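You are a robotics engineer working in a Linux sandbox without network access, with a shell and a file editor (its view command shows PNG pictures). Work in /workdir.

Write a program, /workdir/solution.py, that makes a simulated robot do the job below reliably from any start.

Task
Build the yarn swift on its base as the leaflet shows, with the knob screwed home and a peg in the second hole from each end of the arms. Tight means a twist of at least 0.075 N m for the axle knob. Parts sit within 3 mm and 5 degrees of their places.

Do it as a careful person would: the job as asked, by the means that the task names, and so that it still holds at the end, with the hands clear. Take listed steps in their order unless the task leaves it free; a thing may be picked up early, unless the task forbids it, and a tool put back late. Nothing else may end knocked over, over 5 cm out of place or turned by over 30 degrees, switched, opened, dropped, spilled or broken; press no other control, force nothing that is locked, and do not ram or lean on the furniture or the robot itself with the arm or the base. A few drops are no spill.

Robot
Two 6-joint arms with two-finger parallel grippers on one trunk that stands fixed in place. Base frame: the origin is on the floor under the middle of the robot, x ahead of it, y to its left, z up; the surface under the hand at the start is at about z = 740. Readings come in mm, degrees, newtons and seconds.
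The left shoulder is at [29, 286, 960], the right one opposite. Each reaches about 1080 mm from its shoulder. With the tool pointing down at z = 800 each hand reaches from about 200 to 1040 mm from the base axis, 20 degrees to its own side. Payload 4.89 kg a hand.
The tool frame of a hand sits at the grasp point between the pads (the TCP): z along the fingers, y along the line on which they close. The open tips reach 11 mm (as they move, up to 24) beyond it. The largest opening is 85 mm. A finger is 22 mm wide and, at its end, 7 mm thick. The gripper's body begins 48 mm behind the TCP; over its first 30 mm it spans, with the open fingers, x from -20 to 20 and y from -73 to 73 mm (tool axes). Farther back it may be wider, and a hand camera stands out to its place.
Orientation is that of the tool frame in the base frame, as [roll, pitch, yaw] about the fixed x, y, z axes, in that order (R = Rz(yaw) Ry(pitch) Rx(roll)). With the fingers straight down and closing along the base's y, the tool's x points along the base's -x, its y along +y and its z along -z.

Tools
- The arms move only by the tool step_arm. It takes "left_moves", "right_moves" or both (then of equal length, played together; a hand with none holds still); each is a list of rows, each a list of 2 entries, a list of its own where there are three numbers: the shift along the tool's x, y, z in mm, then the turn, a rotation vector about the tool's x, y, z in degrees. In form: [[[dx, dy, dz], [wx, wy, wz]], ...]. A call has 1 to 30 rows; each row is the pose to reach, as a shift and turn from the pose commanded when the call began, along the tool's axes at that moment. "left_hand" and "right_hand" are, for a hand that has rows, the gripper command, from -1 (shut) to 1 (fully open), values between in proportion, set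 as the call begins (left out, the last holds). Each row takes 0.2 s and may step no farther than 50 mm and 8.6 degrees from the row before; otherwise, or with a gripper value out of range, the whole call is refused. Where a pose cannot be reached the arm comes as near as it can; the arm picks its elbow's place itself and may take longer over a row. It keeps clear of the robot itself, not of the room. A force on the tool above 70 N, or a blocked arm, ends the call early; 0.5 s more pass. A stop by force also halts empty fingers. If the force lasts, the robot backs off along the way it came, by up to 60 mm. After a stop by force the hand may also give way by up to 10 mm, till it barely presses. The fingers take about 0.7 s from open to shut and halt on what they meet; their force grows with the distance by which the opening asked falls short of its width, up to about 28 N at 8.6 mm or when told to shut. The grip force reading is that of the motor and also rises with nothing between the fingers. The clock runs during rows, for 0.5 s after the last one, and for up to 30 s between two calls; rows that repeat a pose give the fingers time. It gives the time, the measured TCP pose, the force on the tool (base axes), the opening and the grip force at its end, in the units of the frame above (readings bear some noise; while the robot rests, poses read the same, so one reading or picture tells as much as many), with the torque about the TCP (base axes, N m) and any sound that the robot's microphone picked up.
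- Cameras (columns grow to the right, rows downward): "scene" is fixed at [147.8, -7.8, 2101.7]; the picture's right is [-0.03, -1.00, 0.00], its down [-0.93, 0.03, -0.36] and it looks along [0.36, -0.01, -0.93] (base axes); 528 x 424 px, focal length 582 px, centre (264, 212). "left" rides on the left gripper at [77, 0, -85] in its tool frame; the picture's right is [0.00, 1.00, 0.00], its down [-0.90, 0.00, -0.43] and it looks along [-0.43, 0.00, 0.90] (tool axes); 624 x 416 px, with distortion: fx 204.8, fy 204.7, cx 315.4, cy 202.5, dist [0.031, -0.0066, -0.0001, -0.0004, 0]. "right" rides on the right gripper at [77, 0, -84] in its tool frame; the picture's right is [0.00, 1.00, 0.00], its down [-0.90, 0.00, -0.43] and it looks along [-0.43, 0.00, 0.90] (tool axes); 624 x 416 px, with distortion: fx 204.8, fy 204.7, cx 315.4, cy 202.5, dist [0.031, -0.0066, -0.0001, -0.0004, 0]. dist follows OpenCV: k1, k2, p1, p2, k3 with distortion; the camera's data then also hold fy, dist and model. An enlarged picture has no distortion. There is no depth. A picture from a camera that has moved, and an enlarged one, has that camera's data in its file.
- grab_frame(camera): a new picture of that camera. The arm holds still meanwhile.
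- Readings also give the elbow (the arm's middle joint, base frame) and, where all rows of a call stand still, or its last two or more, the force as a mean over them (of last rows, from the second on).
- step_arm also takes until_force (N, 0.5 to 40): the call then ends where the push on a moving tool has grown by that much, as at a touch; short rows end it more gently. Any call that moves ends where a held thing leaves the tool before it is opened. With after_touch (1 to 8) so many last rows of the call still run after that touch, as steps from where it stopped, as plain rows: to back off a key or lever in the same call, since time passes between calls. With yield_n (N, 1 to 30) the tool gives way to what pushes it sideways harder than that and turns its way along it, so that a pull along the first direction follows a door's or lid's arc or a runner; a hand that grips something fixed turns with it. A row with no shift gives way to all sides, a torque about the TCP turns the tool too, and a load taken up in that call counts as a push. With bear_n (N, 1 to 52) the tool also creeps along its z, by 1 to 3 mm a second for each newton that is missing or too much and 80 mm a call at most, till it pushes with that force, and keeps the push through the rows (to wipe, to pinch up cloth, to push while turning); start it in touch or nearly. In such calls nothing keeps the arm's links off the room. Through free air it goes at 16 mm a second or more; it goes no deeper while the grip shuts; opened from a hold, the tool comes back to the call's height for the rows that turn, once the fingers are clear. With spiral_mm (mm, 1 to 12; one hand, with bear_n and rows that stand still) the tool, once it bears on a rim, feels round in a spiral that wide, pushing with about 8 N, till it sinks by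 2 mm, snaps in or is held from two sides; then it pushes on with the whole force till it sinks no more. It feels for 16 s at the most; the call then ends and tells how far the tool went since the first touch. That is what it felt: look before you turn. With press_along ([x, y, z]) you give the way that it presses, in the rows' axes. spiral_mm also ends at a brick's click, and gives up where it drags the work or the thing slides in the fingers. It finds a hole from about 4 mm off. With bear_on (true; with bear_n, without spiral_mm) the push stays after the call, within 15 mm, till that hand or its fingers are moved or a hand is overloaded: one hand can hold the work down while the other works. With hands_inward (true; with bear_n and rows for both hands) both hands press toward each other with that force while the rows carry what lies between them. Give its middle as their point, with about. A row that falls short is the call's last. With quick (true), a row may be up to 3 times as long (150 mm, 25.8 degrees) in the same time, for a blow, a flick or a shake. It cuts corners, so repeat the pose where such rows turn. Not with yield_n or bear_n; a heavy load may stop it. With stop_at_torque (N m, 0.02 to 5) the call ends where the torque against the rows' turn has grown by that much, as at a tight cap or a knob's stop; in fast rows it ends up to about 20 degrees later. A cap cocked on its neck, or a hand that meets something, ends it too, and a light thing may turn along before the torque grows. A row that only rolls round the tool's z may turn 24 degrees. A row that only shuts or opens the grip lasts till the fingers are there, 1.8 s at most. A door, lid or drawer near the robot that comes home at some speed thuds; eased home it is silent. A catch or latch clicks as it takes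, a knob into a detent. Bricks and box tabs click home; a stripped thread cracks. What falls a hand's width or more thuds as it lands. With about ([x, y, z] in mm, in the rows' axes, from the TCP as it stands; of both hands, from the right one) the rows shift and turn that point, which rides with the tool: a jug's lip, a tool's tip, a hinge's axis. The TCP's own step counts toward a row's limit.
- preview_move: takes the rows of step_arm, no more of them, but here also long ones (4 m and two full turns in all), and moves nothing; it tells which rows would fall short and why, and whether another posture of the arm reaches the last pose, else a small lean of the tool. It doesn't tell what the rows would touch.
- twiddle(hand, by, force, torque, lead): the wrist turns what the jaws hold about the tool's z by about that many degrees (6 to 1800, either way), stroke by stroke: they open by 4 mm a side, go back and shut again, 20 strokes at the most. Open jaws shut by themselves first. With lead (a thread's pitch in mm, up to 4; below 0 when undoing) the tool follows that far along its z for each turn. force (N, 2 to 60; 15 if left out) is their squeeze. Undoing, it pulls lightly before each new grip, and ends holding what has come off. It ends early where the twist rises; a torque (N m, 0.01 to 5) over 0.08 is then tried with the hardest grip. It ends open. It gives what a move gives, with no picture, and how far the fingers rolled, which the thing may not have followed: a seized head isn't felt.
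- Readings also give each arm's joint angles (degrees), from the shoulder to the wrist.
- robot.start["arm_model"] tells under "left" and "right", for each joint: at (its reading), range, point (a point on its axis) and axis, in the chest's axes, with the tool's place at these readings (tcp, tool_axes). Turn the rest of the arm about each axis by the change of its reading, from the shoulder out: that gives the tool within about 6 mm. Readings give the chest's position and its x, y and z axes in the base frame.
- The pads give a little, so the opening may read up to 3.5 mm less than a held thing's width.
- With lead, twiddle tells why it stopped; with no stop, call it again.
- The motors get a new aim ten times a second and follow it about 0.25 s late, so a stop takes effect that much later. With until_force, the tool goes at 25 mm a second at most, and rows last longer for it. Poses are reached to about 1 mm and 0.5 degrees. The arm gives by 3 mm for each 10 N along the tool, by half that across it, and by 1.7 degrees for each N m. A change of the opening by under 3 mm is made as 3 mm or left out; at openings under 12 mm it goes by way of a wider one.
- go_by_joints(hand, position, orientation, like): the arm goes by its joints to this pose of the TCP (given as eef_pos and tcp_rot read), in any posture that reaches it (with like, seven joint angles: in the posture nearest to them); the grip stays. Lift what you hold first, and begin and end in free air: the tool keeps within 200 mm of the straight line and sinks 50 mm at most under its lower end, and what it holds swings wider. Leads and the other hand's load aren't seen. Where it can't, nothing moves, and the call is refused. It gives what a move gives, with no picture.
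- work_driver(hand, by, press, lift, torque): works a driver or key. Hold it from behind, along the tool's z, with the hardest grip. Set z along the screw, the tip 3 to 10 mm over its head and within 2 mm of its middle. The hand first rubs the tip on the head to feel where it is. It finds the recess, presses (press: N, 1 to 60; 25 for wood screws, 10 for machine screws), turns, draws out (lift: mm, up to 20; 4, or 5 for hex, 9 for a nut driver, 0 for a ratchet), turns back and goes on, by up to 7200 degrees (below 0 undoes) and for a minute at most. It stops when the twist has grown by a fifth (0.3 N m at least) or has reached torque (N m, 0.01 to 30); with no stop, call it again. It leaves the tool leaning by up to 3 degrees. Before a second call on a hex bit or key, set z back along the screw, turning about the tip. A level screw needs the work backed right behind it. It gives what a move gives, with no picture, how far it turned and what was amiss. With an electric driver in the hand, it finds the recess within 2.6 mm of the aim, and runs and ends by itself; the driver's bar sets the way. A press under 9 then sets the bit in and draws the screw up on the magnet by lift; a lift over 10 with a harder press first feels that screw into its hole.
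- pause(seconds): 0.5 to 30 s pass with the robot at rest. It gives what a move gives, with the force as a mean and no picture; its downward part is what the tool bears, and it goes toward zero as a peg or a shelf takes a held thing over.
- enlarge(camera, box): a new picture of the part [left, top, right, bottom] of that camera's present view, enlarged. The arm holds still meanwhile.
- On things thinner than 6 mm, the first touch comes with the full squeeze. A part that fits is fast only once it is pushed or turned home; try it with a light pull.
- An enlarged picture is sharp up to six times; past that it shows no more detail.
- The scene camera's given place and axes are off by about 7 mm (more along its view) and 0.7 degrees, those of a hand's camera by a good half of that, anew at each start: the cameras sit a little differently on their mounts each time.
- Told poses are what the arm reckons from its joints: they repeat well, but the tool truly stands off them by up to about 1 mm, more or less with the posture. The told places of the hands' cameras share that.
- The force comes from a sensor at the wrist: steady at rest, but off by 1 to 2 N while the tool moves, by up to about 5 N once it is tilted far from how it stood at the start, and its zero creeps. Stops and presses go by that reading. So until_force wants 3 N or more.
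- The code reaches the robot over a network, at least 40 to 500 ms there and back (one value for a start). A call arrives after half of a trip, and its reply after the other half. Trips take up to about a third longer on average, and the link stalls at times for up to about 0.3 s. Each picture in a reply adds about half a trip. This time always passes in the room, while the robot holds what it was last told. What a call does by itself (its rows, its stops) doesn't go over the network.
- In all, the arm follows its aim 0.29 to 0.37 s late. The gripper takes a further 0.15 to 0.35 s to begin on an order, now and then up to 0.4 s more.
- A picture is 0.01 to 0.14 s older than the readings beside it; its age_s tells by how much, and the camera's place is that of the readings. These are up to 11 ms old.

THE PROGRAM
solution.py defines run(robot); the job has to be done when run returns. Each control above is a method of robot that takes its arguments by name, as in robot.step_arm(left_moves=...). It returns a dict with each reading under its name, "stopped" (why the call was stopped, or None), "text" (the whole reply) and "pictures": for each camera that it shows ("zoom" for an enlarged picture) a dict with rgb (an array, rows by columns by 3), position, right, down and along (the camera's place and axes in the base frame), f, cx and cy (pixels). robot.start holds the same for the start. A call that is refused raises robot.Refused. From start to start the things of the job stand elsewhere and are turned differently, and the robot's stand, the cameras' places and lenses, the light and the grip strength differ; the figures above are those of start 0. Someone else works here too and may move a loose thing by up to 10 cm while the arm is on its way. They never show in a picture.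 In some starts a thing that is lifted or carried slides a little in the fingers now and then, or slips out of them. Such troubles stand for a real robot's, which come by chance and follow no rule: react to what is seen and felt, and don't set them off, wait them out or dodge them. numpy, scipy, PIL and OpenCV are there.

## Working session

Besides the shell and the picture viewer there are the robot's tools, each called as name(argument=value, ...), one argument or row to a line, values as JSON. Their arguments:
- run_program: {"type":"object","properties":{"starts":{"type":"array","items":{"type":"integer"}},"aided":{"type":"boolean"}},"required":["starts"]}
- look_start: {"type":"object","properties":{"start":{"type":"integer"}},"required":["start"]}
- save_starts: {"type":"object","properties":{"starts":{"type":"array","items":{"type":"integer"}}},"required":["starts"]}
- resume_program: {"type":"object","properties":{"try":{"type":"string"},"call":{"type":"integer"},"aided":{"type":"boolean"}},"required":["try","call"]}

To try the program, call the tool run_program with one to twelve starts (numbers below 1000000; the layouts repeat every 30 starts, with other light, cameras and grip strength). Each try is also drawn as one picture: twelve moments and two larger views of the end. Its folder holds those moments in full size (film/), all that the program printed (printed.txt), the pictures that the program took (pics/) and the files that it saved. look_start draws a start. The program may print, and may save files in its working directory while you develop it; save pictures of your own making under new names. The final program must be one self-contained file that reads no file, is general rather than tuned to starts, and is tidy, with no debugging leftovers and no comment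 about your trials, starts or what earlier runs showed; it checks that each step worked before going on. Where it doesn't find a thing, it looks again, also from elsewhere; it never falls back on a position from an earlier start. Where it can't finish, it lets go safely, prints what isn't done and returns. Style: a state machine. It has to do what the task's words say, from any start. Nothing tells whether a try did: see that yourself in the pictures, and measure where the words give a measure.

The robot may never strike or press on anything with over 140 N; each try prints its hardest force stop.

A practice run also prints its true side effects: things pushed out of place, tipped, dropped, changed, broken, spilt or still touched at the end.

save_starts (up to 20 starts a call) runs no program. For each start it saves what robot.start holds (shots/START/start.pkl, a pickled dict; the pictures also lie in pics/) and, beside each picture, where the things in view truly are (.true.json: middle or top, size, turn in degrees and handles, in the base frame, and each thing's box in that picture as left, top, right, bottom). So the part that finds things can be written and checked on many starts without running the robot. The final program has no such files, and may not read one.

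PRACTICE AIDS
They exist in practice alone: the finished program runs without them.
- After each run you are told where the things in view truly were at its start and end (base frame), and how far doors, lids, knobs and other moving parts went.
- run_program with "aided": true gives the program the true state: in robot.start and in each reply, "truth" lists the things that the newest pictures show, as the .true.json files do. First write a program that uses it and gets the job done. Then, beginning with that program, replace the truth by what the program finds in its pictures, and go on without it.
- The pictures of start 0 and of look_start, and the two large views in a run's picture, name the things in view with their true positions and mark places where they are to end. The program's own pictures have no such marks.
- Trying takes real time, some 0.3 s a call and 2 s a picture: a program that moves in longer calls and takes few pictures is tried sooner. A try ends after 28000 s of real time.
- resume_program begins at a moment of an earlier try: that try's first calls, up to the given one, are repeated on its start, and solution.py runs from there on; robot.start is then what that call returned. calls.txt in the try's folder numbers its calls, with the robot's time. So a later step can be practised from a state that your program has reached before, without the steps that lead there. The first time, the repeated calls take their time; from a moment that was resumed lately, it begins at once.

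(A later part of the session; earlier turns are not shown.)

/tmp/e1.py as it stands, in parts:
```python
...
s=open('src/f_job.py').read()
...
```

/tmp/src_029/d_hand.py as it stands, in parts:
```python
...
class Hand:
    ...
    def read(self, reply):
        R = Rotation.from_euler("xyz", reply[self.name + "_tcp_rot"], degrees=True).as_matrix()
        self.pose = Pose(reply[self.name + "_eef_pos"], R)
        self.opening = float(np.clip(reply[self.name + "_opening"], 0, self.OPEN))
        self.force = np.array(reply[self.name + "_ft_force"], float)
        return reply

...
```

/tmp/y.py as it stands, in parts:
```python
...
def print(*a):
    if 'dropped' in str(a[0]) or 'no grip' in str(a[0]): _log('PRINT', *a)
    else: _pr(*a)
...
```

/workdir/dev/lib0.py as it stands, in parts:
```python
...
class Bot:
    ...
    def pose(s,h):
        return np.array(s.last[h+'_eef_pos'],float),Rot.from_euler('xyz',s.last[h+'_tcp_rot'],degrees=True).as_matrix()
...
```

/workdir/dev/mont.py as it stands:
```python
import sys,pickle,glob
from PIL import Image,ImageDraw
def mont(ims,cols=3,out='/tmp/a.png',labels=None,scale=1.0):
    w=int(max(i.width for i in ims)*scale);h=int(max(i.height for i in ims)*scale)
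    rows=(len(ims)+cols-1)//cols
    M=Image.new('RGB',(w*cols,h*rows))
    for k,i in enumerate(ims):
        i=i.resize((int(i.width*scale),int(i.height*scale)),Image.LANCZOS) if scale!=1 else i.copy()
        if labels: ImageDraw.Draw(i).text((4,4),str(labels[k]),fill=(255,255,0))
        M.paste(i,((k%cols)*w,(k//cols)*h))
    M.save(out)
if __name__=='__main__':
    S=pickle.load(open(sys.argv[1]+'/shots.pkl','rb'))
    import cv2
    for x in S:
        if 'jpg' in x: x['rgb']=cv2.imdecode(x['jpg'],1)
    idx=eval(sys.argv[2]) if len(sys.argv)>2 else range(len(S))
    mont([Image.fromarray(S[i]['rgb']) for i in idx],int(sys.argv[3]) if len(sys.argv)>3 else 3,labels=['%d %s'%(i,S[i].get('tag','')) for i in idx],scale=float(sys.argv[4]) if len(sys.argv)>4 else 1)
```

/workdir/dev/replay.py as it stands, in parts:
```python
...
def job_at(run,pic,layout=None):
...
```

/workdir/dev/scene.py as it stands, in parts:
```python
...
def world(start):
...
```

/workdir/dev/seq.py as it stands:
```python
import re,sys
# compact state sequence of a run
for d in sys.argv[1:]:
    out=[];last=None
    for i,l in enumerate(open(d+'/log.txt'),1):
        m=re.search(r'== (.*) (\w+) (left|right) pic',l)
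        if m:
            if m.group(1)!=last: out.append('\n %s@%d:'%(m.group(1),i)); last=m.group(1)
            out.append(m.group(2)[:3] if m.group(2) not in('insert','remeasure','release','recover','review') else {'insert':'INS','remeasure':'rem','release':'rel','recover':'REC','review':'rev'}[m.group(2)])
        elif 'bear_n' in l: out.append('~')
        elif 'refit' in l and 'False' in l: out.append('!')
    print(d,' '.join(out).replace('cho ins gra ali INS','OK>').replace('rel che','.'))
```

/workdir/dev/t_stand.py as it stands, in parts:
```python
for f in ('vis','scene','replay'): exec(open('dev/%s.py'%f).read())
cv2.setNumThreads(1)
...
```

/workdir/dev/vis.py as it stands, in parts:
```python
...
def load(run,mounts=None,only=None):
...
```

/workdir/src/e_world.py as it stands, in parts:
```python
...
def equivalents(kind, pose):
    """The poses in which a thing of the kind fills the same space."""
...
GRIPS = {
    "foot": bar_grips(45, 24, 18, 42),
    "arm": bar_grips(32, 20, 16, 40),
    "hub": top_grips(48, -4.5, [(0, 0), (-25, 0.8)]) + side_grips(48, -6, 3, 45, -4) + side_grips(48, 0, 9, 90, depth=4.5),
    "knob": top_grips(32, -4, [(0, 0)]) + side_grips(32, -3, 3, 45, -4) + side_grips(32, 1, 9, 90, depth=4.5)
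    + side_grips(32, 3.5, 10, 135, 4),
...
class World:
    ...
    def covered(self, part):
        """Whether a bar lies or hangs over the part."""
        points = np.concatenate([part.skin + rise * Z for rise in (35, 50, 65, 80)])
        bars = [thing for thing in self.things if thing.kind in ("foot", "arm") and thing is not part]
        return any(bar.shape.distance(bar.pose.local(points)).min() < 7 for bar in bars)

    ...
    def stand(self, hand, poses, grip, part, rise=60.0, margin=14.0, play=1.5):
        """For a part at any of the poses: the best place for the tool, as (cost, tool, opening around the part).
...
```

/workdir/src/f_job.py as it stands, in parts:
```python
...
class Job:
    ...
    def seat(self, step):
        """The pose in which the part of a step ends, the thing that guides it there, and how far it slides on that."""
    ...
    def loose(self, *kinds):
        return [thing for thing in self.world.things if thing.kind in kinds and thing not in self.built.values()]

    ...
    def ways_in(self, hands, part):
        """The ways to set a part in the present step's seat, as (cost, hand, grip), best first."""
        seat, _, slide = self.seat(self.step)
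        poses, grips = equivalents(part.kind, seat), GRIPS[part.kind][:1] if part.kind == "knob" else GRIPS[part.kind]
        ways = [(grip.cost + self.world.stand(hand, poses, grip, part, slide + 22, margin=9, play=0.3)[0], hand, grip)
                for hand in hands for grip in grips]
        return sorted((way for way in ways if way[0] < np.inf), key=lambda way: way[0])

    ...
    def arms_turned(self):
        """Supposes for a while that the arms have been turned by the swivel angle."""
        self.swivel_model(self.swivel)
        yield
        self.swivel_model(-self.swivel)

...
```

```bash
cd /workdir; python dev/seq.py runs/029_start195 runs/029_start190 runs/029_start181 | cut -c1-3000; awk '/== peg 4 choose/{f=1} f' runs/029_start195/log.txt | sed 's/\[0\.[0-9]*, [0-9., ]*\] //' | cut -c1-230 | grep -v "refit \(base\|arm\) True.*  \[" | head -70
```

```text
runs/029_start195 
 cross foot@1: sur tak OK> . 
 hub@26: OK> ~ . 
 lower arm@45: OK> . 
 upper arm@62: OK> ~ ~ . 
 knob@84: cho ins gra ! ins ! sea cho ins gra set cho ins gra ali REC sea OK> scr ~ . 
 peg 1@157: rem cho ins gra ali REC sea OK> . 
 peg 2@203: OK> . 
 peg 3@220: cho ins gra ali REC sea OK> . 
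 peg 4@259: cho ins gra set cho ins gra ali REC sea ! ! ! ! cho ins cho tur rem cho ins cho pus sea ! cho ins gra ali ! rem ! REC ali ! rem ! REC set cho ins ! sea ! cho ins cho tur ! rem ! REC rem ! REC rem ! REC rem ! REC rem ! REC rem ! REC rem ! REC rem ! REC rem ! REC rem ! REC rem ! REC rem ! REC rem ! REC rem ! REC rem ! REC rem ! REC rem OK> . 
 yarn rest 1@459: cho ins gra ali ! rem ! REC ali ! rem ! REC ali ! rem ! REC set cho ins gra ali ! rem ! REC ali ! rem ! REC ali ! rem ! REC set cho ins ! sea ! cho ins gra ali ! rem ! REC ali ! rem ali ! rem ali ! rem ali ! rem ali ! rem ali ! rem ali ! rem ali ! rem ali ! rem ali ! rem ali ! rem ali ! rem ali ! rem ali ! rem ali ! rem ali ! rem ali ! rem giv set
runs/029_start190 
 cross foot@1: sur tak OK> ~ . 
 hub@28: OK> . 
 lower arm@45: OK> ~ . 
 upper arm@64: OK> ~ ~ . 
 knob@86: cho ins gra ali REC sea OK> scr ~ . 
 peg 1@131: rem OK> . 
 peg 2@155: cho ins gra ali REC sea OK> . 
 peg 3@194: cho ins gra ali REC sea OK> . 
 peg 4@233: cho ins cho tur rem cho pus sea ! cho ins cho tur rem cho pus sea cho ins cho pus sea cho ins cho pus sea cho ins cho pus sea cho ins cho pus sea cho ins cho pus sea cho ins cho pus sea cho ins cho pus sea cho ins cho pus sea cho ins cho pus sea giv
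runs/029_start181 
 cross foot@1: sur tak OK> . 
 hub@26: OK> . 
 lower arm@43: cho ins gra ali REC sea cho ins gra han han ali INS . 
 upper arm@84: cho ins cho pus sea cho ins cho pus sea cho ins cho pus sea cho ins cho pus sea cho ins cho pus sea cho ins cho pus sea cho ins cho pus sea cho ins cho pus sea cho ins cho pus sea cho ins cho pus sea cho ins cho pus sea cho ins cho pus sea giv
[424 1062s] == peg 4 choose right pic 144
[424 1062s] == peg 4 inspect right pic 144
[428 1068s]   refit peg True s0.76 n245 [ 833.54 -231.78  764.27] y-64.8 ax[-54.7 -13.7]v d [0.1  0.02 0.21] T[ 0.5 -0.8  0.3] y-91.0 t100
[428 1068s]   plan right peg [ 833.54 -231.78  764.27] y-64.8 ax[-54.7 -13.7]v grip 15
[428 1068s] == peg 4 grasp right pic 146
[430 1075s]   refit peg True s0.75 n122  [ 833.4  -231.77  764.29] y-64.8 ax[-54.7 -13.7]v d [-0.14  0.01  0.02] T[ 0.4 -0.8  0.3] y-91.0 t100
[431 1079s]   . step_arm {'until_force': 7} [858.7, -215.5, 786.6] F T [0.1, 0.12, -0.1] op 30.3  
[435 1085s]   hold s0.81/0.81 [32.2  -0.62 19.77] d [ 0.1  -0.62  0.19] [0.01 0.04 0.11] alt [ 0.07 -0.61 -0.04] [0.05 0.39 0.15] T[ 0.3 -0.7  0.7] y-91.0 t100
[435 1085s] == peg 4 set_down right pic 148
[437 1093s]   . step_arm {'until_force': 4} [837.9, -79.5, 767.0] F T [-0.06, 0.09, -0.01] op 14.1 stopped in row 9 (right hand): the force on the tool changed 
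[440 1098s] == peg 4 choose right pic 148
[440 1098s] == peg 4 inspect right pic 148
[444 1105s]   refit peg True s0.80 n253 [805.82 -84.12 747.44] y0.1 ax[-57.3  -0.1]v d [ 0.15 -2.99  0.1 ] T[ 0.8 -1.1  0.4] y-90.0 t90
[444 1105s]   plan right peg [805.82 -84.12 747.44] y0.1 ax[-57.3  -0.1]v grip 5
[444 1105s] == peg 4 grasp right pic 150
[446 1111s]   refit peg True s0.82 n114  [805.4  -84.04 747.44] y0.2 ax[-57.3  -0.2]v d [-0.41  0.08  0.01] T[ 0.4 -1.   0.4] y-90.0 t90
[447 1115s]   . step_arm {'until_force': 7} [761.5, -84.5, 767.3] F [-0.6, 1.2, 1.6] T [-0.14, 0.11, -0.16] op 30.3  
[451 1120s]   hold s0.75/0.81 [-17.26  -0.22  45.81] d [-0.34 -0.22  0.59] [-0.61  0.09 -0.89] alt [-0.34 -0.22  0.59] [-0.61  0.09 -0.89] T[ 0.9 -0.3 -0.1] y-89.0 t90
[451 1120s] == peg 4 align right pic 152
[456 1132s]   DROP peg 4 [746.4  39.7 939.7]
[456 1132s] PRINT peg 4: dropped
[456 1132s] == peg 4 recover right pic 153
[458 1136s] == peg 4 search right pic 153
[462 1143s]   refit base True s0.68 n256 [804.49  99.92 751.71] y89.3 ax[-0.  -0.1] d [ 0.17  0.11 -0.15] T[ 1.5 -1.1 -0.3] y-91.0 t0
[462 1143s]   refit arm True s0.69 n754 [803.54  99.98 809.2 ] y-142.4 ax[-0.  -0.1]v d [ 0.01 -0.04  0.35] T[ 0.5 -0.   0.2] y-53.0 t0
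[462 1143s]   refit arm True s0.77 n865 [803.63  99.85 809.3 ] y127.0 ax[-0.1 -0. ] d [ 0.38 -0.01  0.45] T[ 0.6 -0.2  0.3] y-53.0 t0
[467 1160s]   suspects peg [978.7  227.83 809.44] y0.0 ax[ 0. -0.]; [733.48 220.9  811.05] y-0.1 ax[2.3 3.6]; [991.29 236.48 826.17] y-149.2 ax[49.2 29.4]v TRUTH [([725.0, 204.0, 858.0], -64.0, 0), ([719.0, 24.0, 747.0], 161.0, 90
[471 1172s]   refit peg True s0.73 n35 [977.12 227.05 806.37] y-1.5 ax[15.2  9.8] d [-1.58 -0.79 -3.07] T[ 71.1  47.  -51.6] y-42.0 t0
[475 1179s]   refit peg False s0.20 n229 [979.94 226.41 803.47] y-5.7 ax[ 9.7 27.7] d [ 2.82 -0.64 -2.91] T[ 73.9  46.4 -54.5] y-42.0 t0
[479 1186s]   refit peg False s0.84 n18 [731.9  221.58 811.03] y-0.8 ax[ -6.6 -13.9] d [-1.58  0.68 -0.02] T[  6.9  17.6 -47. ] y-64.0 t0
[483 1192s]   refit peg True s0.60 n61 [992.06 236.77 827.86] y-149.1 ax[-48.1 -30.7] d [0.77 0.29 1.7 ] T[ 86.1  56.8 -30.1] y-42.0 t0
[487 1197s]   suspects peg  TRUTH [([725.0, 204.0, 858.0], -64.0, 0), ([719.0, 24.0, 747.0], 161.0, 90), ([881.0, -3.0, 858.0], -84.0, 0), ([906.0, 180.0, 858.0], -42.0, 0)]
[491 1209s]   suspects peg [920.17 180.69 808.77] y0.0 ax[-1.3  1.1] TRUTH [([725.0, 204.0, 858.0], -64.0, 0), ([719.0, 24.0, 747.0], 161.0, 90), ([881.0, -3.0, 858.0], -84.0, 0), ([906.0, 180.0, 858.0], -42.0, 0)]
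[495 1221s]   refit peg True s0.70 n46 [921.69 181.51 807.72] y0.0 ax[-4.   0.1] d [ 1.51  0.82 -1.06] T[ 15.7   1.5 -50.3] y-42.0 t0
[499 1229s]   refit peg False s0.46 n43 [920.08 186.2  806.55] y-0.0 ax[-3.2 -0.9] d [-1.61  4.69 -1.17] T[ 14.1   6.2 -51.5] y-42.0 t0
[504 1241s]   suspects peg [ 570.5  -245.37  743.33] y-90.1 ax[ 0.1 57.3]v TRUTH [([725.0, 204.0, 858.0], -64.0, 0), ([719.0, 24.0, 747.0], 161.0, 90), ([881.0, -3.0, 858.0], -84.0, 0), ([906.0, 180.0, 858.0], -42.0, 0)]
[508 1253s]   refit peg False s0.39 n257 [ 570.8  -245.74  742.25] y-163.8 ax[ 0.2 57. ]v d [ 0.3  -0.37 -1.08] T[-148.2 -269.7   -4.8] y161.0 t90
[512 1259s]   suspects peg [719.78  24.3  747.32] y70.8 ax[18.9 54.1] TRUTH [([725.0, 204.0, 858.0], -64.0, 0), ([719.0, 24.0, 747.0], 161.0, 90), ([881.0, -3.0, 858.0], -84.0, 0), ([906.0, 180.0, 858.0], -42.0, 0)]
[516 1271s]   refit peg True s0.72 n238 [719.48  23.53 748.29] y71.0 ax[18.8 54.1] d [-0.3  -0.77  0.97] T[ 0.5 -0.5  1.3] y161.0 t90
[520 1278s]   refit peg True s0.73 n141 [719.41  23.64 746.66] y-19.4 ax[18.9 54.1]v d [-0.07  0.11 -1.63] T[ 0.4 -0.4 -0.3] y161.0 t90
[520 1278s] == peg 4 choose right pic 183
[521 1284s] == peg 4 inspect left pic 183
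[525 1292s]   refit peg True s0.73 n61 [718.32  26.29 749.75] y70.7 ax[18.9 54.1] d [-1.09  2.65  3.09] T[-0.7  2.3  2.8] y161.0 t90
[525 1292s] == peg 4 choose left pic 185
[525 1292s] == peg 4 turn_arms left pic 185
[528 1316s]   . step_arm {'until_force': 7} [742.6, 56.1, 826.3] F T [-0.09, 0.07, 0.02] op 50.0  
[531 1324s]   . step_arm {'until_force': 8} [791.6, 26.2, 826.8] F [1.4, 1.7, 1.0] T [-0.04, 0.13, -0.03] op 31.8  
[534 1329s] == peg 4 remeasure left pic 186
[538 1336s]   refit base True s0.46 n223 [802.53 102.06 752.37] y89.1 ax[-0.  0.] d [-1.97  2.15  0.67] T[-0.5  2.1  0.4] y-91.0 t0
[538 1336s]   refit arm True s0.70 n884 [800.89 101.45 811.01] y-98.5 ax[-0.4 -0.2]v d [ 1.4  -0.37  0.81] T[-1.1  1.4  2. ] y-10.0 t0
[538 1336s]   refit arm True s0.67 n620 [800.97 101.35 810.73] y170.2 ax[0.1 0.3] d [-1.06 -0.06  0.77] T[-1.   1.4  1.7] y-10.0 t0
[538 1336s] == peg 4 choose left pic 188
[539 1352s] == peg 4 inspect right pic 188
[543 1360s]   refit peg True s0.71 n257 [718.82  23.32 747.62] y-18.9 ax[18.9 54.1] d [ 0.5  -2.98 -2.13] T[ 0.8 -0.7  0.6] y161.0 t90
[543 1360s] == peg 4 choose right pic 190
[543 1360s] == peg 4 push right pic 190
[548 1388s]   . step_arm {'until_force': 5} [700.6, -46.9, 769.9] F T [-0.08, 0.09, 0.03] op 0.0  
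[549 1392s]   . step_arm {'until_force': 12} [677.1, -9.2, 769.9] F [-0.3, -3.9, 1.4] T [-0.08, 0.17, -0.02] op 0.0  
[550 1394s] == peg 4 search left pic 190
[554 1400s]   refit base False s0.41 n216 [803.75  99.21 753.01] y85.9 ax[-0. -0.] d [ 1.15 -2.86  0.37] T[ -1.2 -11.8   1. ] y-94.0 t0
[558 1406s]   suspects peg [677.97 143.15 860.38] y0.0 ax[-0.1  0. ]; [682.65 154.74 813.16] y-1.1 ax[ -7.4 -17.9]; [681.07 148.92 808.06] y0.0 ax[-1.2  2. ] TRUTH [([678.0, 142.0, 858.0], -25.0, 0), ([711.0, 42.0, 747.0], 151.0, 
[562 1418s]   refit peg True s0.70 n100 [678.09 142.99 859.63] y-0.0 ax[-0.1  0. ] d [ 0.12 -0.16 -0.75] T[0.1 1.  1.6] y-25.0 t0
[566 1423s]   refit peg True s0.78 n238 [677.07 143.09 860.  ] y-0.0 ax[0. 0.] d [-1.02  0.1   0.37] T[-0.9  1.1  2. ] y-25.0 t0
[566 1423s] == peg 4 choose left pic 198
[566 1423s] == peg 4 inspect left pic 198
[570 1430s]   refit peg True s0.75 n238 [677.07 142.9  860.56] y-0.2 ax[-0.  0.] d [ 0.   -0.19  0.57] T[-0.9  0.9  2.6] y-25.0 t0
[570 1430s]   plan left peg [677.07 142.9  860.56] y-0.2 ax[-0.  0.] grip 0
[570 1430s] == peg 4 grasp left pic 200
[572 1435s]   refit peg True s0.76 n123  [677.56 143.18 860.49] y-0.2 ax[0.1 0.1] d [ 0.49  0.28 -0.07] T[-0.4  1.2  2.5] y-25.0 t0
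[573 1439s]   . step_arm {'until_force': 7} [678.0, 143.2, 914.8] F [1.2, -0.1, 1.3] T op 31.8  
```

```bash
cd /workdir; cat > /tmp/lg.sh <<'EOF'
#!/bin/bash
# run from-pattern lines
awk "/$2/{f=1} f" /workdir/runs/$1/log.txt | sed 's/\[0\.[0-9]*, 0\.[0-9., ]*\] //; s/  */ /g; s/ T \[[-0-9., ]*\]//' | grep -v "refit \(base\|arm\) True s[0-9.]* n[0-9]* \[[0-9. ]*\] y[-0-9.]* ax[^]]*\]v\? d \[ \?-\?0\. *0\?[0-9]\? " | cut -c1-200 | head -${3:-60}
EOF
chmod +x /tmp/lg.sh; /tmp/lg.sh 029_start181 "DROP lower" 24; echo; /tmp/lg.sh 029_start181 "== upper arm choose" 32; python dev/mont.py runs/029_start181 "[43,44,84,85]" 2 1.0
```

```text
[120 279s] DROP lower arm [ 649.4 -110.2 879.5]
[120 279s] PRINT lower arm: dropped
[120 279s] == lower arm recover left pic 40
[122 284s] == lower arm search left pic 40
[127 296s] suspects arm [679.64 -25.98 780.29] y135.4 ax[40.2 40.8]; [637.33 15.82 779.95] y135.5 ax[40.2 40.8]; [647.94 266.31 774.2 ] y5.3 ax[-0. -0.2]v; [647.95 265.14 782.8 ] y5.9 ax[-0. -4.2]v TR
[131 331s] refit arm True s0.74 n885 [679.36 -25.8 780.16] y135.4 ax[40.2 40.8] d [-0.28 0.18 -0.13] T[1.4 0.2 0.2] y-45.0 t90
[135 337s] refit arm True s0.74 n627 [679.31 -26.01 780.01] y135.4 ax[40.2 40.8] d [-0.05 -0.21 -0.15] T[ 1.3 -0. 0. ] y-45.0 t90
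[135 337s] == lower arm choose right pic 46
[136 344s] == lower arm inspect left pic 46
[140 351s] plan left arm [645.39 288.64 758.45] y4.7 ax[-0.1 -0. ]v grip 24
[140 351s] == lower arm grasp left pic 48
[142 356s] refit arm True s0.62 n244 [645.68 288.95 758.5 ] y4.7 ax[-0.1 -0. ]v d [0.29 0.31 0.05] T[-0.3 0.9 0.5] y5.0 t180
[143 360s] . step_arm {'until_force': 7} [686.3, 292.6, 775.8] F [0.6, -0.5, 0.8] T op 50.4 
[147 366s] hold s0.63/0.65 [40.55 0.21 17.75] d [-0.2 0.21 0.37] [ 0.02 -0.16 -0.14] alt [-0.46 0.21 0.75] [ 0.12 -0.29 -0.16] T[-0.6 0.6 0.3] y5.0 t180
[147 366s] == lower arm hand_over left pic 50
[149 373s] hold s0.60/0.62 [40.37 0.54 18.01] d [-0.18 0.33 0.26] [-0.02 -0.11 0.13] alt [-0.46 0.33 0.66] [-0.08 -0.23 0.14] T[-1.5 0.2 -0.3] y-135.0 t135
[151 382s] . step_arm {'until_force': 8} [601.9, -33.0, 958.1] F [1.5, -1.6, 1.2] T op 45.6 
[158 398s] hold s0.82/0.84 [40.04 -0.46 23.67] d [-0.48 -0.46 -0.5 ] [-0.08 0.22 -0.44] alt [-0.75 -0.42 -0.91] [-0.25 0.29 -0.48] T[ 0.2 0.1 -0.4] y-135.0 t135
[158 398s] == lower arm hand_over right pic 52
[160 405s] hold s0.76/0.79 [40.05 -0.37 23.8 ] d [0.01 0.08 0.14] [-0.07 -0.07 -0.08] alt [-0.49 0.05 1.82] [-0.34 -0.63 -0.09] T[ 1.2 -0.2 -0.3] y-45.0 t45
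[162 414s] . step_arm {'until_force': 8} [600.4, -70.4, 954.1] F [-0.6, 0.3, -1.3] op 58.3 
[169 430s] hold s0.64/0.65 [41.38 0.36 18.12] d [0.81 0.36 0.75] [ 0.06 -0.09 0.08] alt [0.87 0.35 0.8 ] [ 0.26 -0.09 0.07] T[-0. 0.3 0.2] y-45.0 t45
[169 430s] == lower arm align left pic 54
[173 437s] refit base True s0.67 n254 [651.27 -49.36 752.02] y90.0 ax[ 0. -0.] d [-1.71 0.77 -0.27] T[-0.7 0.6 0. ] y-90.0 t0

[186 461s] == upper arm choose left pic 59
[187 467s] == upper arm inspect right pic 59
[191 474s] refit arm True s0.78 n466 [678.94 -26.01 779.74] y135.3 ax[40.3 40.7] d [-0.37 0.01 -0.28] T[ 0.9 -0. -0.3] y-45.0 t90
[191 474s] == upper arm choose right pic 61
[191 474s] == upper arm push right pic 61
[195 488s] . step_arm {'until_force': 5} [539.6, 115.6, 793.5] F [0.4, -0.6, 0.7] T op 0.0 
[196 492s] . step_arm {'until_force': 12} [583.4, 102.9, 793.3] F [-0.8, 0.2, 0.3] op 0.0 
[197 495s] == upper arm search right pic 61
[201 500s] refit base True s0.65 n378 [653.02 -50.02 752.51] y90.1 ax[-0. 0.] d [ 1.75 -0.67 0.49] T[ 1. -0. 0.5] y-90.0 t0
[201 500s] refit base True s0.66 n369 [652.97 -50.05 752.53] y90.2 ax[-0. -0.] d [-0.04 -0.02 0.03] T[ 1. -0. 0.5] y-90.0 t0
[201 500s] refit arm True s0.73 n1093 [652. -50.31 809.66] y134.8 ax[-0.4 -0.2] d [-0.01 -0.32 -0.07] T[ 1. -0.3 0.7] y-45.0 t0
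[201 500s] refit arm True s0.73 n1107 [652.01 -50.31 809.65] y134.8 ax[-0.4 -0.3] d [ 0.01 0.01 -0.01] T[ 1. -0.3 0.7] y-45.0 t0
[205 508s] suspects arm [701.65 -51.19 779.99] y-50.7 ax[44.4 36.3]v; [703.81 -52.38 776.68] y129.3 ax[44.3 36.3]; [628.85 274.52 788.22] y-179.8 ax[ 5.1 -39.4]v TRUTH [([701.0, -51.0, 780.0], -51.0, 
[209 543s] refit arm True s0.69 n566 [701.68 -51.2 780.2 ] y-50.8 ax[44.4 36.2] d [ 0.03 -0.01 0.21] T[ 0.7 -0.2 0.2] y-51.0 t90
[213 549s] refit arm True s0.77 n449 [701.67 -51.18 780.29] y-50.7 ax[44.4 36.3] d [-0.01 0.02 0.09] T[ 0.7 -0.2 0.3] y-51.0 t90
[213 549s] == upper arm choose right pic 69
[213 549s] == upper arm inspect right pic 69
[217 555s] refit arm True s0.79 n426 [701.74 -51.24 780.12] y-50.8 ax[44.4 36.2] d [ 0.07 -0.07 -0.17] T[ 0.7 -0.2 0.1] y-51.0 t90
[217 555s] == upper arm choose right pic 71
[217 555s] == upper arm push right pic 71
[221 566s] . step_arm {'until_force': 5} [821.7, -208.8, 793.2] F [-0.1, -1.1, 0.4] op 0.0 
[222 571s] . step_arm {'until_force': 12} [830.6, -163.6, 793.5] F [-0.3, -1.3, 0.2] op 0.0 
[223 573s] == upper arm search right pic 71
[227 580s] refit base True s0.68 n375 [652.95 -49.93 752.36] y90.1 ax[ 0. -0.] d [-0.03 0.11 -0.17] T[0.9 0.1 0.4] y-90.0 t0
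[227 580s] refit base True s0.68 n373 [652.96 -49.94 752.31] y90.1 ax[ 0. -0.] d [ 0.01 -0. -0.05] T[1. 0.1 0.3] y-90.0 t0
[227 580s] refit arm True s0.74 n1064 [651.99 -50.17 809.61] y134.9 ax[-0.2 -0.2] d [-0. 0.02 0.62] T[ 1. -0.2 0.6] y-45.0 t0
[227 580s] refit arm True s0.74 n1095 [652.01 -50.14 809.6 ] y134.8 ax[-0.4 -0.3] d [ 0.02 0.03 -0.01] T[ 1. -0.1 0.6] y-45.0 t0
[231 587s] suspects arm [687.88 -36.75 780.14] y136.7 ax[39.3 41.7]v; [681.98 -30.9 779.19] y-43.3 ax[39.3 41.7]v; [636.81 11.97 778. ] y-43.1 ax[39.1 41.8] TRUTH [([687.0, -36.0, 780.0], -43.0, 90), 
[235 622s] refit arm True s0.77 n424 [687.93 -36.52 780.32] y136.7 ax[39.3 41.7] d [0.05 0.23 0.18] T[ 0.9 -0.5 0.3] y-43.0 t90
[239 628s] refit arm True s0.77 n413 [687.77 -36.62 779.88] y136.7 ax[39.3 41.7]v d [-0.16 -0.1 -0.43] T[ 0.8 -0.6 -0.1] y-43.0 t90
[239 628s] == upper arm choose right pic 79
[239 628s] == upper arm inspect right pic 79
```

View /tmp/a.png

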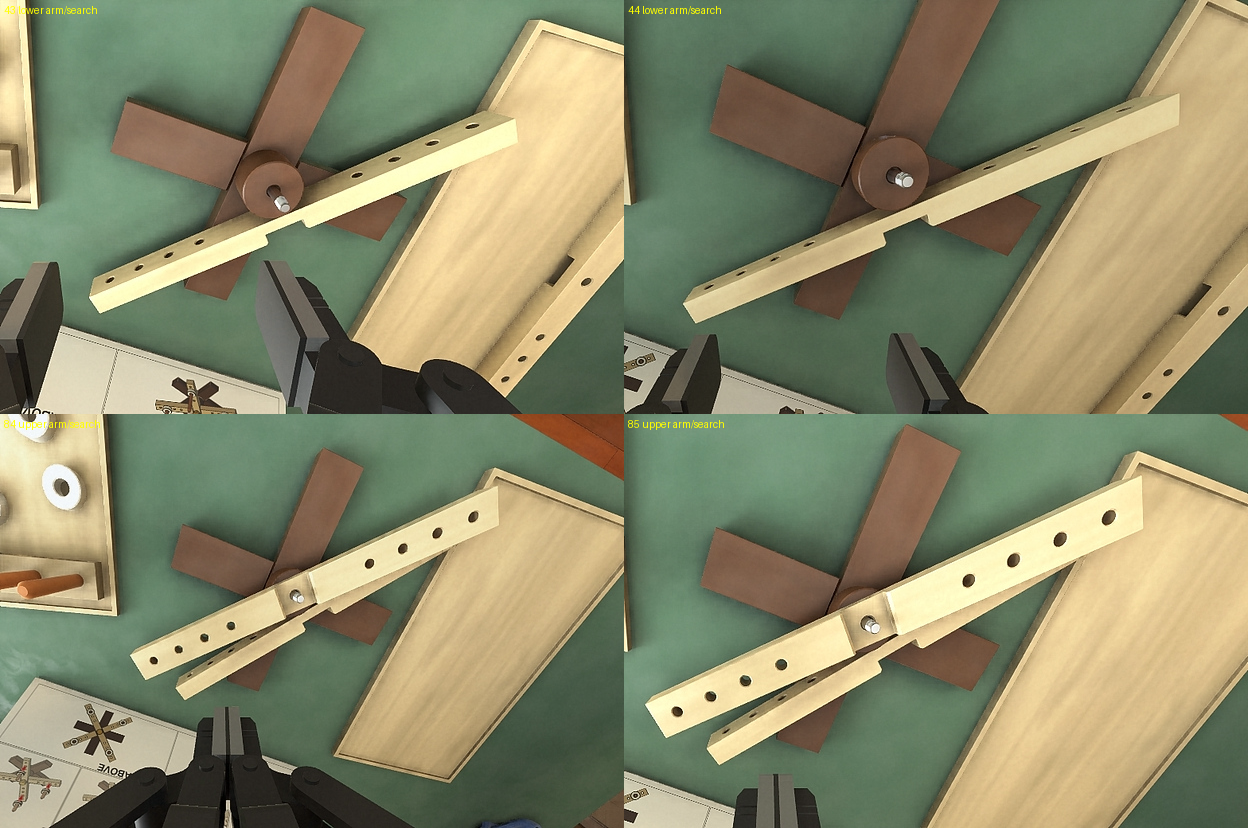

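```bash
cd /workdir; grep -n "DROP\|== peg . \(push\|turn\)\|refit peg True.*t90" runs/029_start190/log.txt | sed 's/\[0\.[0-9]*, 0\.[0-9., ]*\] //; s/  */ /g' | cut -c1-140 | awk '!/refit/ || (++n%3==0)' | head -40; grep "until_force': 12" runs/029_start190/log.txt | cut -c1-150 | head -12; grep -m3 "== peg 4 \(choose\|push\|inspect\)" runs/029_start190/log.txt
```

```text
95:[179 403s] DROP knob [ 724.7 -267.1 843.9]
164:[278 773s] DROP peg 2 [ 878.1 -338.8 1002.6]
203:[337 879s] DROP peg 3 [734. 53.4 986.5]
235:[387 983s] refit peg True s0.75 n161 [762.26 85.34 748.28] y-74.6 ax[-15.3 55.2]v d [ 1.83 0.91 -0.94] T[0.3 2.3 1.3] y15.0 t90
237:[387 983s] == peg 4 turn_arms left pic 129
249:[400 1028s] == peg 4 push left pic 132
266:[434 1112s] refit peg True s0.76 n220 [762.99 79.75 747.62] y104.5 ax[-14.3 55.5] d [-0.01 0.03 0.06] T[-0. 2.8 0.6] y14.0 t90
268:[434 1112s] == peg 4 turn_arms left pic 146
280:[447 1143s] == peg 4 push left pic 149
295:[473 1204s] refit peg True s0.78 n252 [762.3 79.4 747.27] y14.6 ax[-14.4 55.5] d [ 0.03 0.13 -0. ] T[-0.7 1.4 0.3] y14.0 t90
297:[473 1204s] == peg 4 push left pic 159
312:[499 1263s] refit peg True s0.79 n262 [762.39 79.49 746.35] y-165.4 ax[-14.1 55.5]v d [-0.03 0.16 -0.03] T[-0.6 1.5 -0.7] y14.0 t90
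314:[499 1263s] == peg 4 push left pic 169
329:[525 1323s] refit peg True s0.79 n253 [762.4 79.51 747.11] y14.6 ax[-14.4 55.5] d [ 0.57 -0.04 -0.1 ] T[-0.6 1.5 0.1] y14.0 t90
331:[525 1323s] == peg 4 push left pic 179
346:[551 1383s] refit peg True s0.79 n252 [762.53 79.39 747.04] y14.5 ax[-14.3 55.5] d [ 0.16 -0.01 -0.18] T[-0.5 1.4 0. ] y14.0 t90
348:[551 1383s] == peg 4 push left pic 189
363:[577 1442s] refit peg True s0.78 n253 [762.21 79.4 747.28] y15.3 ax[-14.4 55.4] d [-0.03 0. 0.12] T[-0.8 1.4 0.3] y14.0 t90
365:[577 1442s] == peg 4 push left pic 199
380:[603 1502s] refit peg True s0.78 n253 [762.27 79.39 747.18] y104.5 ax[-14.3 55.5] d [-0.25 -0.18 0.36] T[-0.7 1.4 0.2] y14.0 t90
382:[603 1502s] == peg 4 push left pic 209
397:[629 1562s] refit peg True s0.78 n252 [762.27 79.36 747.42] y-165.6 ax[-14.3 55.5] d [ 0. -0.06 0.15] T[-0.7 1.4 0.4] y14.0 t90
399:[629 1562s] == peg 4 push left pic 219
414:[655 1623s] refit peg True s0.78 n253 [762.37 79.48 747.11] y-165.6 ax[-14.4 55.5] d [-0.08 0.05 0.18] T[-0.6 1.5 0.1] y14.0 t90
416:[655 1623s] == peg 4 push left pic 229
431:[681 1682s] refit peg True s0.78 n252 [762.31 79.44 747.09] y-165.6 ax[-14.3 55.5] d [-0.19 0.11 0.56] T[-0.7 1.4 0.1] y14.0 t90
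433:[681 1682s] == peg 4 push left pic 239
[405 1056s]   . step_arm {'until_force': 12} [729.2, 112.2, 770.4] F [-0.9, 0.4, 0.7] T [-0.08, -0.09, -0.04] op 0.0  
[452 1162s]   . step_arm {'until_force': 12} [719.7, 113.9, 772.2] F [-1.9, -0.3, 0.6] T [-0.03, -0.08, -0.08] op 0.0  
[478 1221s]   . step_arm {'until_force': 12} [718.5, 114.4, 771.3] F [-1.7, -0.3, 0.4] T [-0.02, -0.08, -0.07] op 0.0  
[504 1279s]   . step_arm {'until_force': 12} [719.5, 114.2, 770.7] F [-1.9, 0.4, 0.7] T [-0.11, -0.09, -0.13] op 0.0  
[530 1340s]   . step_arm {'until_force': 12} [718.7, 114.2, 771.5] F [-1.5, 0.1, 0.8] T [-0.07, -0.03, -0.1] op 0.0  
[556 1400s]   . step_arm {'until_force': 12} [719.0, 114.1, 771.4] F [-1.2, 0.0, 0.6] T [-0.05, -0.01, -0.09] op 0.0  
[582 1459s]   . step_arm {'until_force': 12} [718.4, 113.0, 771.7] F [-1.8, 0.5, 0.9] T [-0.11, -0.05, -0.14] op 0.0  
[608 1519s]   . step_arm {'until_force': 12} [719.4, 114.2, 771.3] F [-1.6, 0.6, 0.9] T [-0.13, -0.03, -0.15] op 0.0  
[634 1580s]   . step_arm {'until_force': 12} [719.5, 114.2, 771.9] F [-1.8, 0.0, 1.4] T [-0.07, -0.01, -0.09] op 0.0  
[660 1640s]   . step_arm {'until_force': 12} [719.2, 114.2, 771.9] F [-1.9, 0.1, 0.2] T [-0.06, -0.1, -0.1] op 0.0  
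[686 1700s]   . step_arm {'until_force': 12} [718.6, 114.1, 771.5] F [-2.0, 0.4, 1.0] T [-0.09, -0.06, -0.13] op 0.0  
[382 969s] == peg 4 choose right pic 127
[383 975s] == peg 4 inspect left pic 127
[387 983s] == peg 4 choose left pic 129
```

```bash
cd /workdir; cat > /tmp/t2.py <<'EOF'
for f in ('vis','scene','replay'): exec(open('dev/%s.py'%f).read())
def report(J):
    part=[p for p in J.loose('peg')][0]
    print('part',ps(part.pose),'base',ps(J.base.pose),'arm yaw',J.built[2].pose.yaw,'hole',J.seat(J.step)[0].p)
    for J.swivel in range(-45,46,15):
        with J.arms_turned():
            picks=[(h.name[0],n) for h in J.hands for n,g in enumerate(GRIPS['peg']) if J.world.stand(h,equivalents('peg',part.pose),g,part)[1]]
            print(J.swivel,'cov',J.world.covered(part),'picks',picks,'ways',[(h.name[0],GRIPS['peg'].index(g)) for c,h,g in J.ways_in(J.hands,part)])
J=job_at('029_start190',128); report(J)
J=job_at('029_start195',189); report(J)
V,_=load('029_start190',only=[150,151,152,153]); mont([Image.fromarray(np.clip(V[i].rgb,0,255).astype(np.uint8)) for i in (150,152)],2)
EOF
python /tmp/t2.py
```

```text
part [760.43  84.43 749.22] yaw -70.40 ax [-14.37  55.42] base [801.78  -0.01 750.33] yaw 89.87 ax [-0. -0.] arm yaw 135.00972758974103 hole [709.51 -91.97 856.33]
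-45 cov False picks [] ways [('r', 0), ('l', 0), ('r', 1), ('l', 1), ('r', 2), ('l', 2), ('r', 3), ('l', 3), ('r', 4), ('l', 4), ('l', 5), ('r', 5)]
-30 cov True picks [] ways [('l', 0), ('r', 0), ('l', 1), ('r', 1), ('l', 2), ('r', 2), ('l', 3), ('r', 3), ('l', 4), ('r', 4), ('r', 5), ('l', 5)]
-15 cov True picks [] ways [('l', 0), ('r', 0), ('l', 1), ('r', 1), ('l', 2), ('r', 2), ('l', 3), ('r', 3), ('l', 4), ('r', 4), ('r', 5), ('l', 5)]
0 cov True picks [] ways [('l', 0), ('r', 0), ('l', 1), ('r', 1), ('l', 2), ('r', 2), ('l', 3), ('r', 3), ('l', 4), ('r', 4), ('r', 5), ('l', 5)]
15 cov True picks [('l', 4), ('l', 5), ('l', 16), ('l', 17), ('r', 16), ('r', 17)] ways [('r', 0), ('l', 0), ('l', 1), ('r', 1), ('l', 2), ('r', 2), ('l', 3), ('r', 3), ('l', 4), ('r', 4), ('r', 5), ('l', 5)]
30 cov True picks [('l', 4), ('l', 5), ('l', 16), ('l', 17), ('r', 16), ('r', 17)] ways [('r', 0), ('l', 1), ('r', 1), ('l', 2), ('r', 2), ('l', 3), ('r', 3), ('l', 4), ('r', 4), ('r', 5), ('l', 5)]
45 cov False picks [] ways [('r', 0), ('l', 1), ('r', 1), ('l', 2), ('r', 2), ('l', 3), ('r', 3), ('l', 4), ('r', 4), ('r', 5), ('l', 5)]
part [718.32  26.29 749.75] yaw 70.71 ax [18.92 54.08] base [802.6  102.07 752.64] yaw 89.17 ax [-0.03 -0.  ] arm yaw 170.18989555838925 hole [778.65 -26.59 858.64]
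-45 cov True picks [] ways [('r', 0), ('l', 0), ('r', 1), ('l', 1), ('r', 2), ('l', 2), ('r', 3), ('l', 3), ('r', 4), ('l', 4), ('l', 5), ('r', 5)]
-30 cov True picks [] ways [('r', 0), ('l', 0), ('r', 1), ('l', 1), ('r', 2), ('l', 2), ('r', 3), ('l', 3), ('r', 4), ('l', 4), ('l', 5), ('r', 5)]
-15 cov False picks [] ways [('r', 0), ('l', 0), ('r', 1), ('l', 1), ('r', 2), ('l', 2), ('r', 3), ('l', 3), ('r', 4), ('l', 4), ('r', 5), ('l', 5)]
0 cov False picks [('l', 18), ('l', 19), ('r', 18), ('r', 19)] ways [('r', 0), ('l', 0), ('r', 1), ('l', 1), ('r', 2), ('l', 2), ('r', 3), ('l', 3), ('r', 4), ('l', 4), ('r', 5), ('l', 5)]
15 cov True picks [('l', 8), ('l', 9), ('l', 10), ('l', 11), ('l', 14), ('l', 15), ('l', 18), ('l', 19), ('r', 8), ('r', 9), ('r', 10), ('r', 11), ('r', 14), ('r', 15), ('r', 18), ('r', 19)] ways [('r', 0), ('r', 1), ('l', 1), ('l', 0), ('r', 2), ('l', 2), ('r', 3), ('l', 3), ('r', 4), ('l', 4), ('r', 5), ('l', 5)]
30 cov True picks [('l', 18), ('l', 19), ('r', 18), ('r', 19)] ways [('r', 1), ('l', 1), ('r', 0), ('r', 2), ('l', 2), ('r', 3), ('l', 3), ('r', 4), ('l', 4), ('r', 5), ('l', 5)]
45 cov True picks [] ways [('r', 1), ('l', 1), ('r', 2), ('l', 2), ('r', 3), ('l', 3), ('r', 4), ('l', 4), ('r', 5), ('l', 5)]
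```

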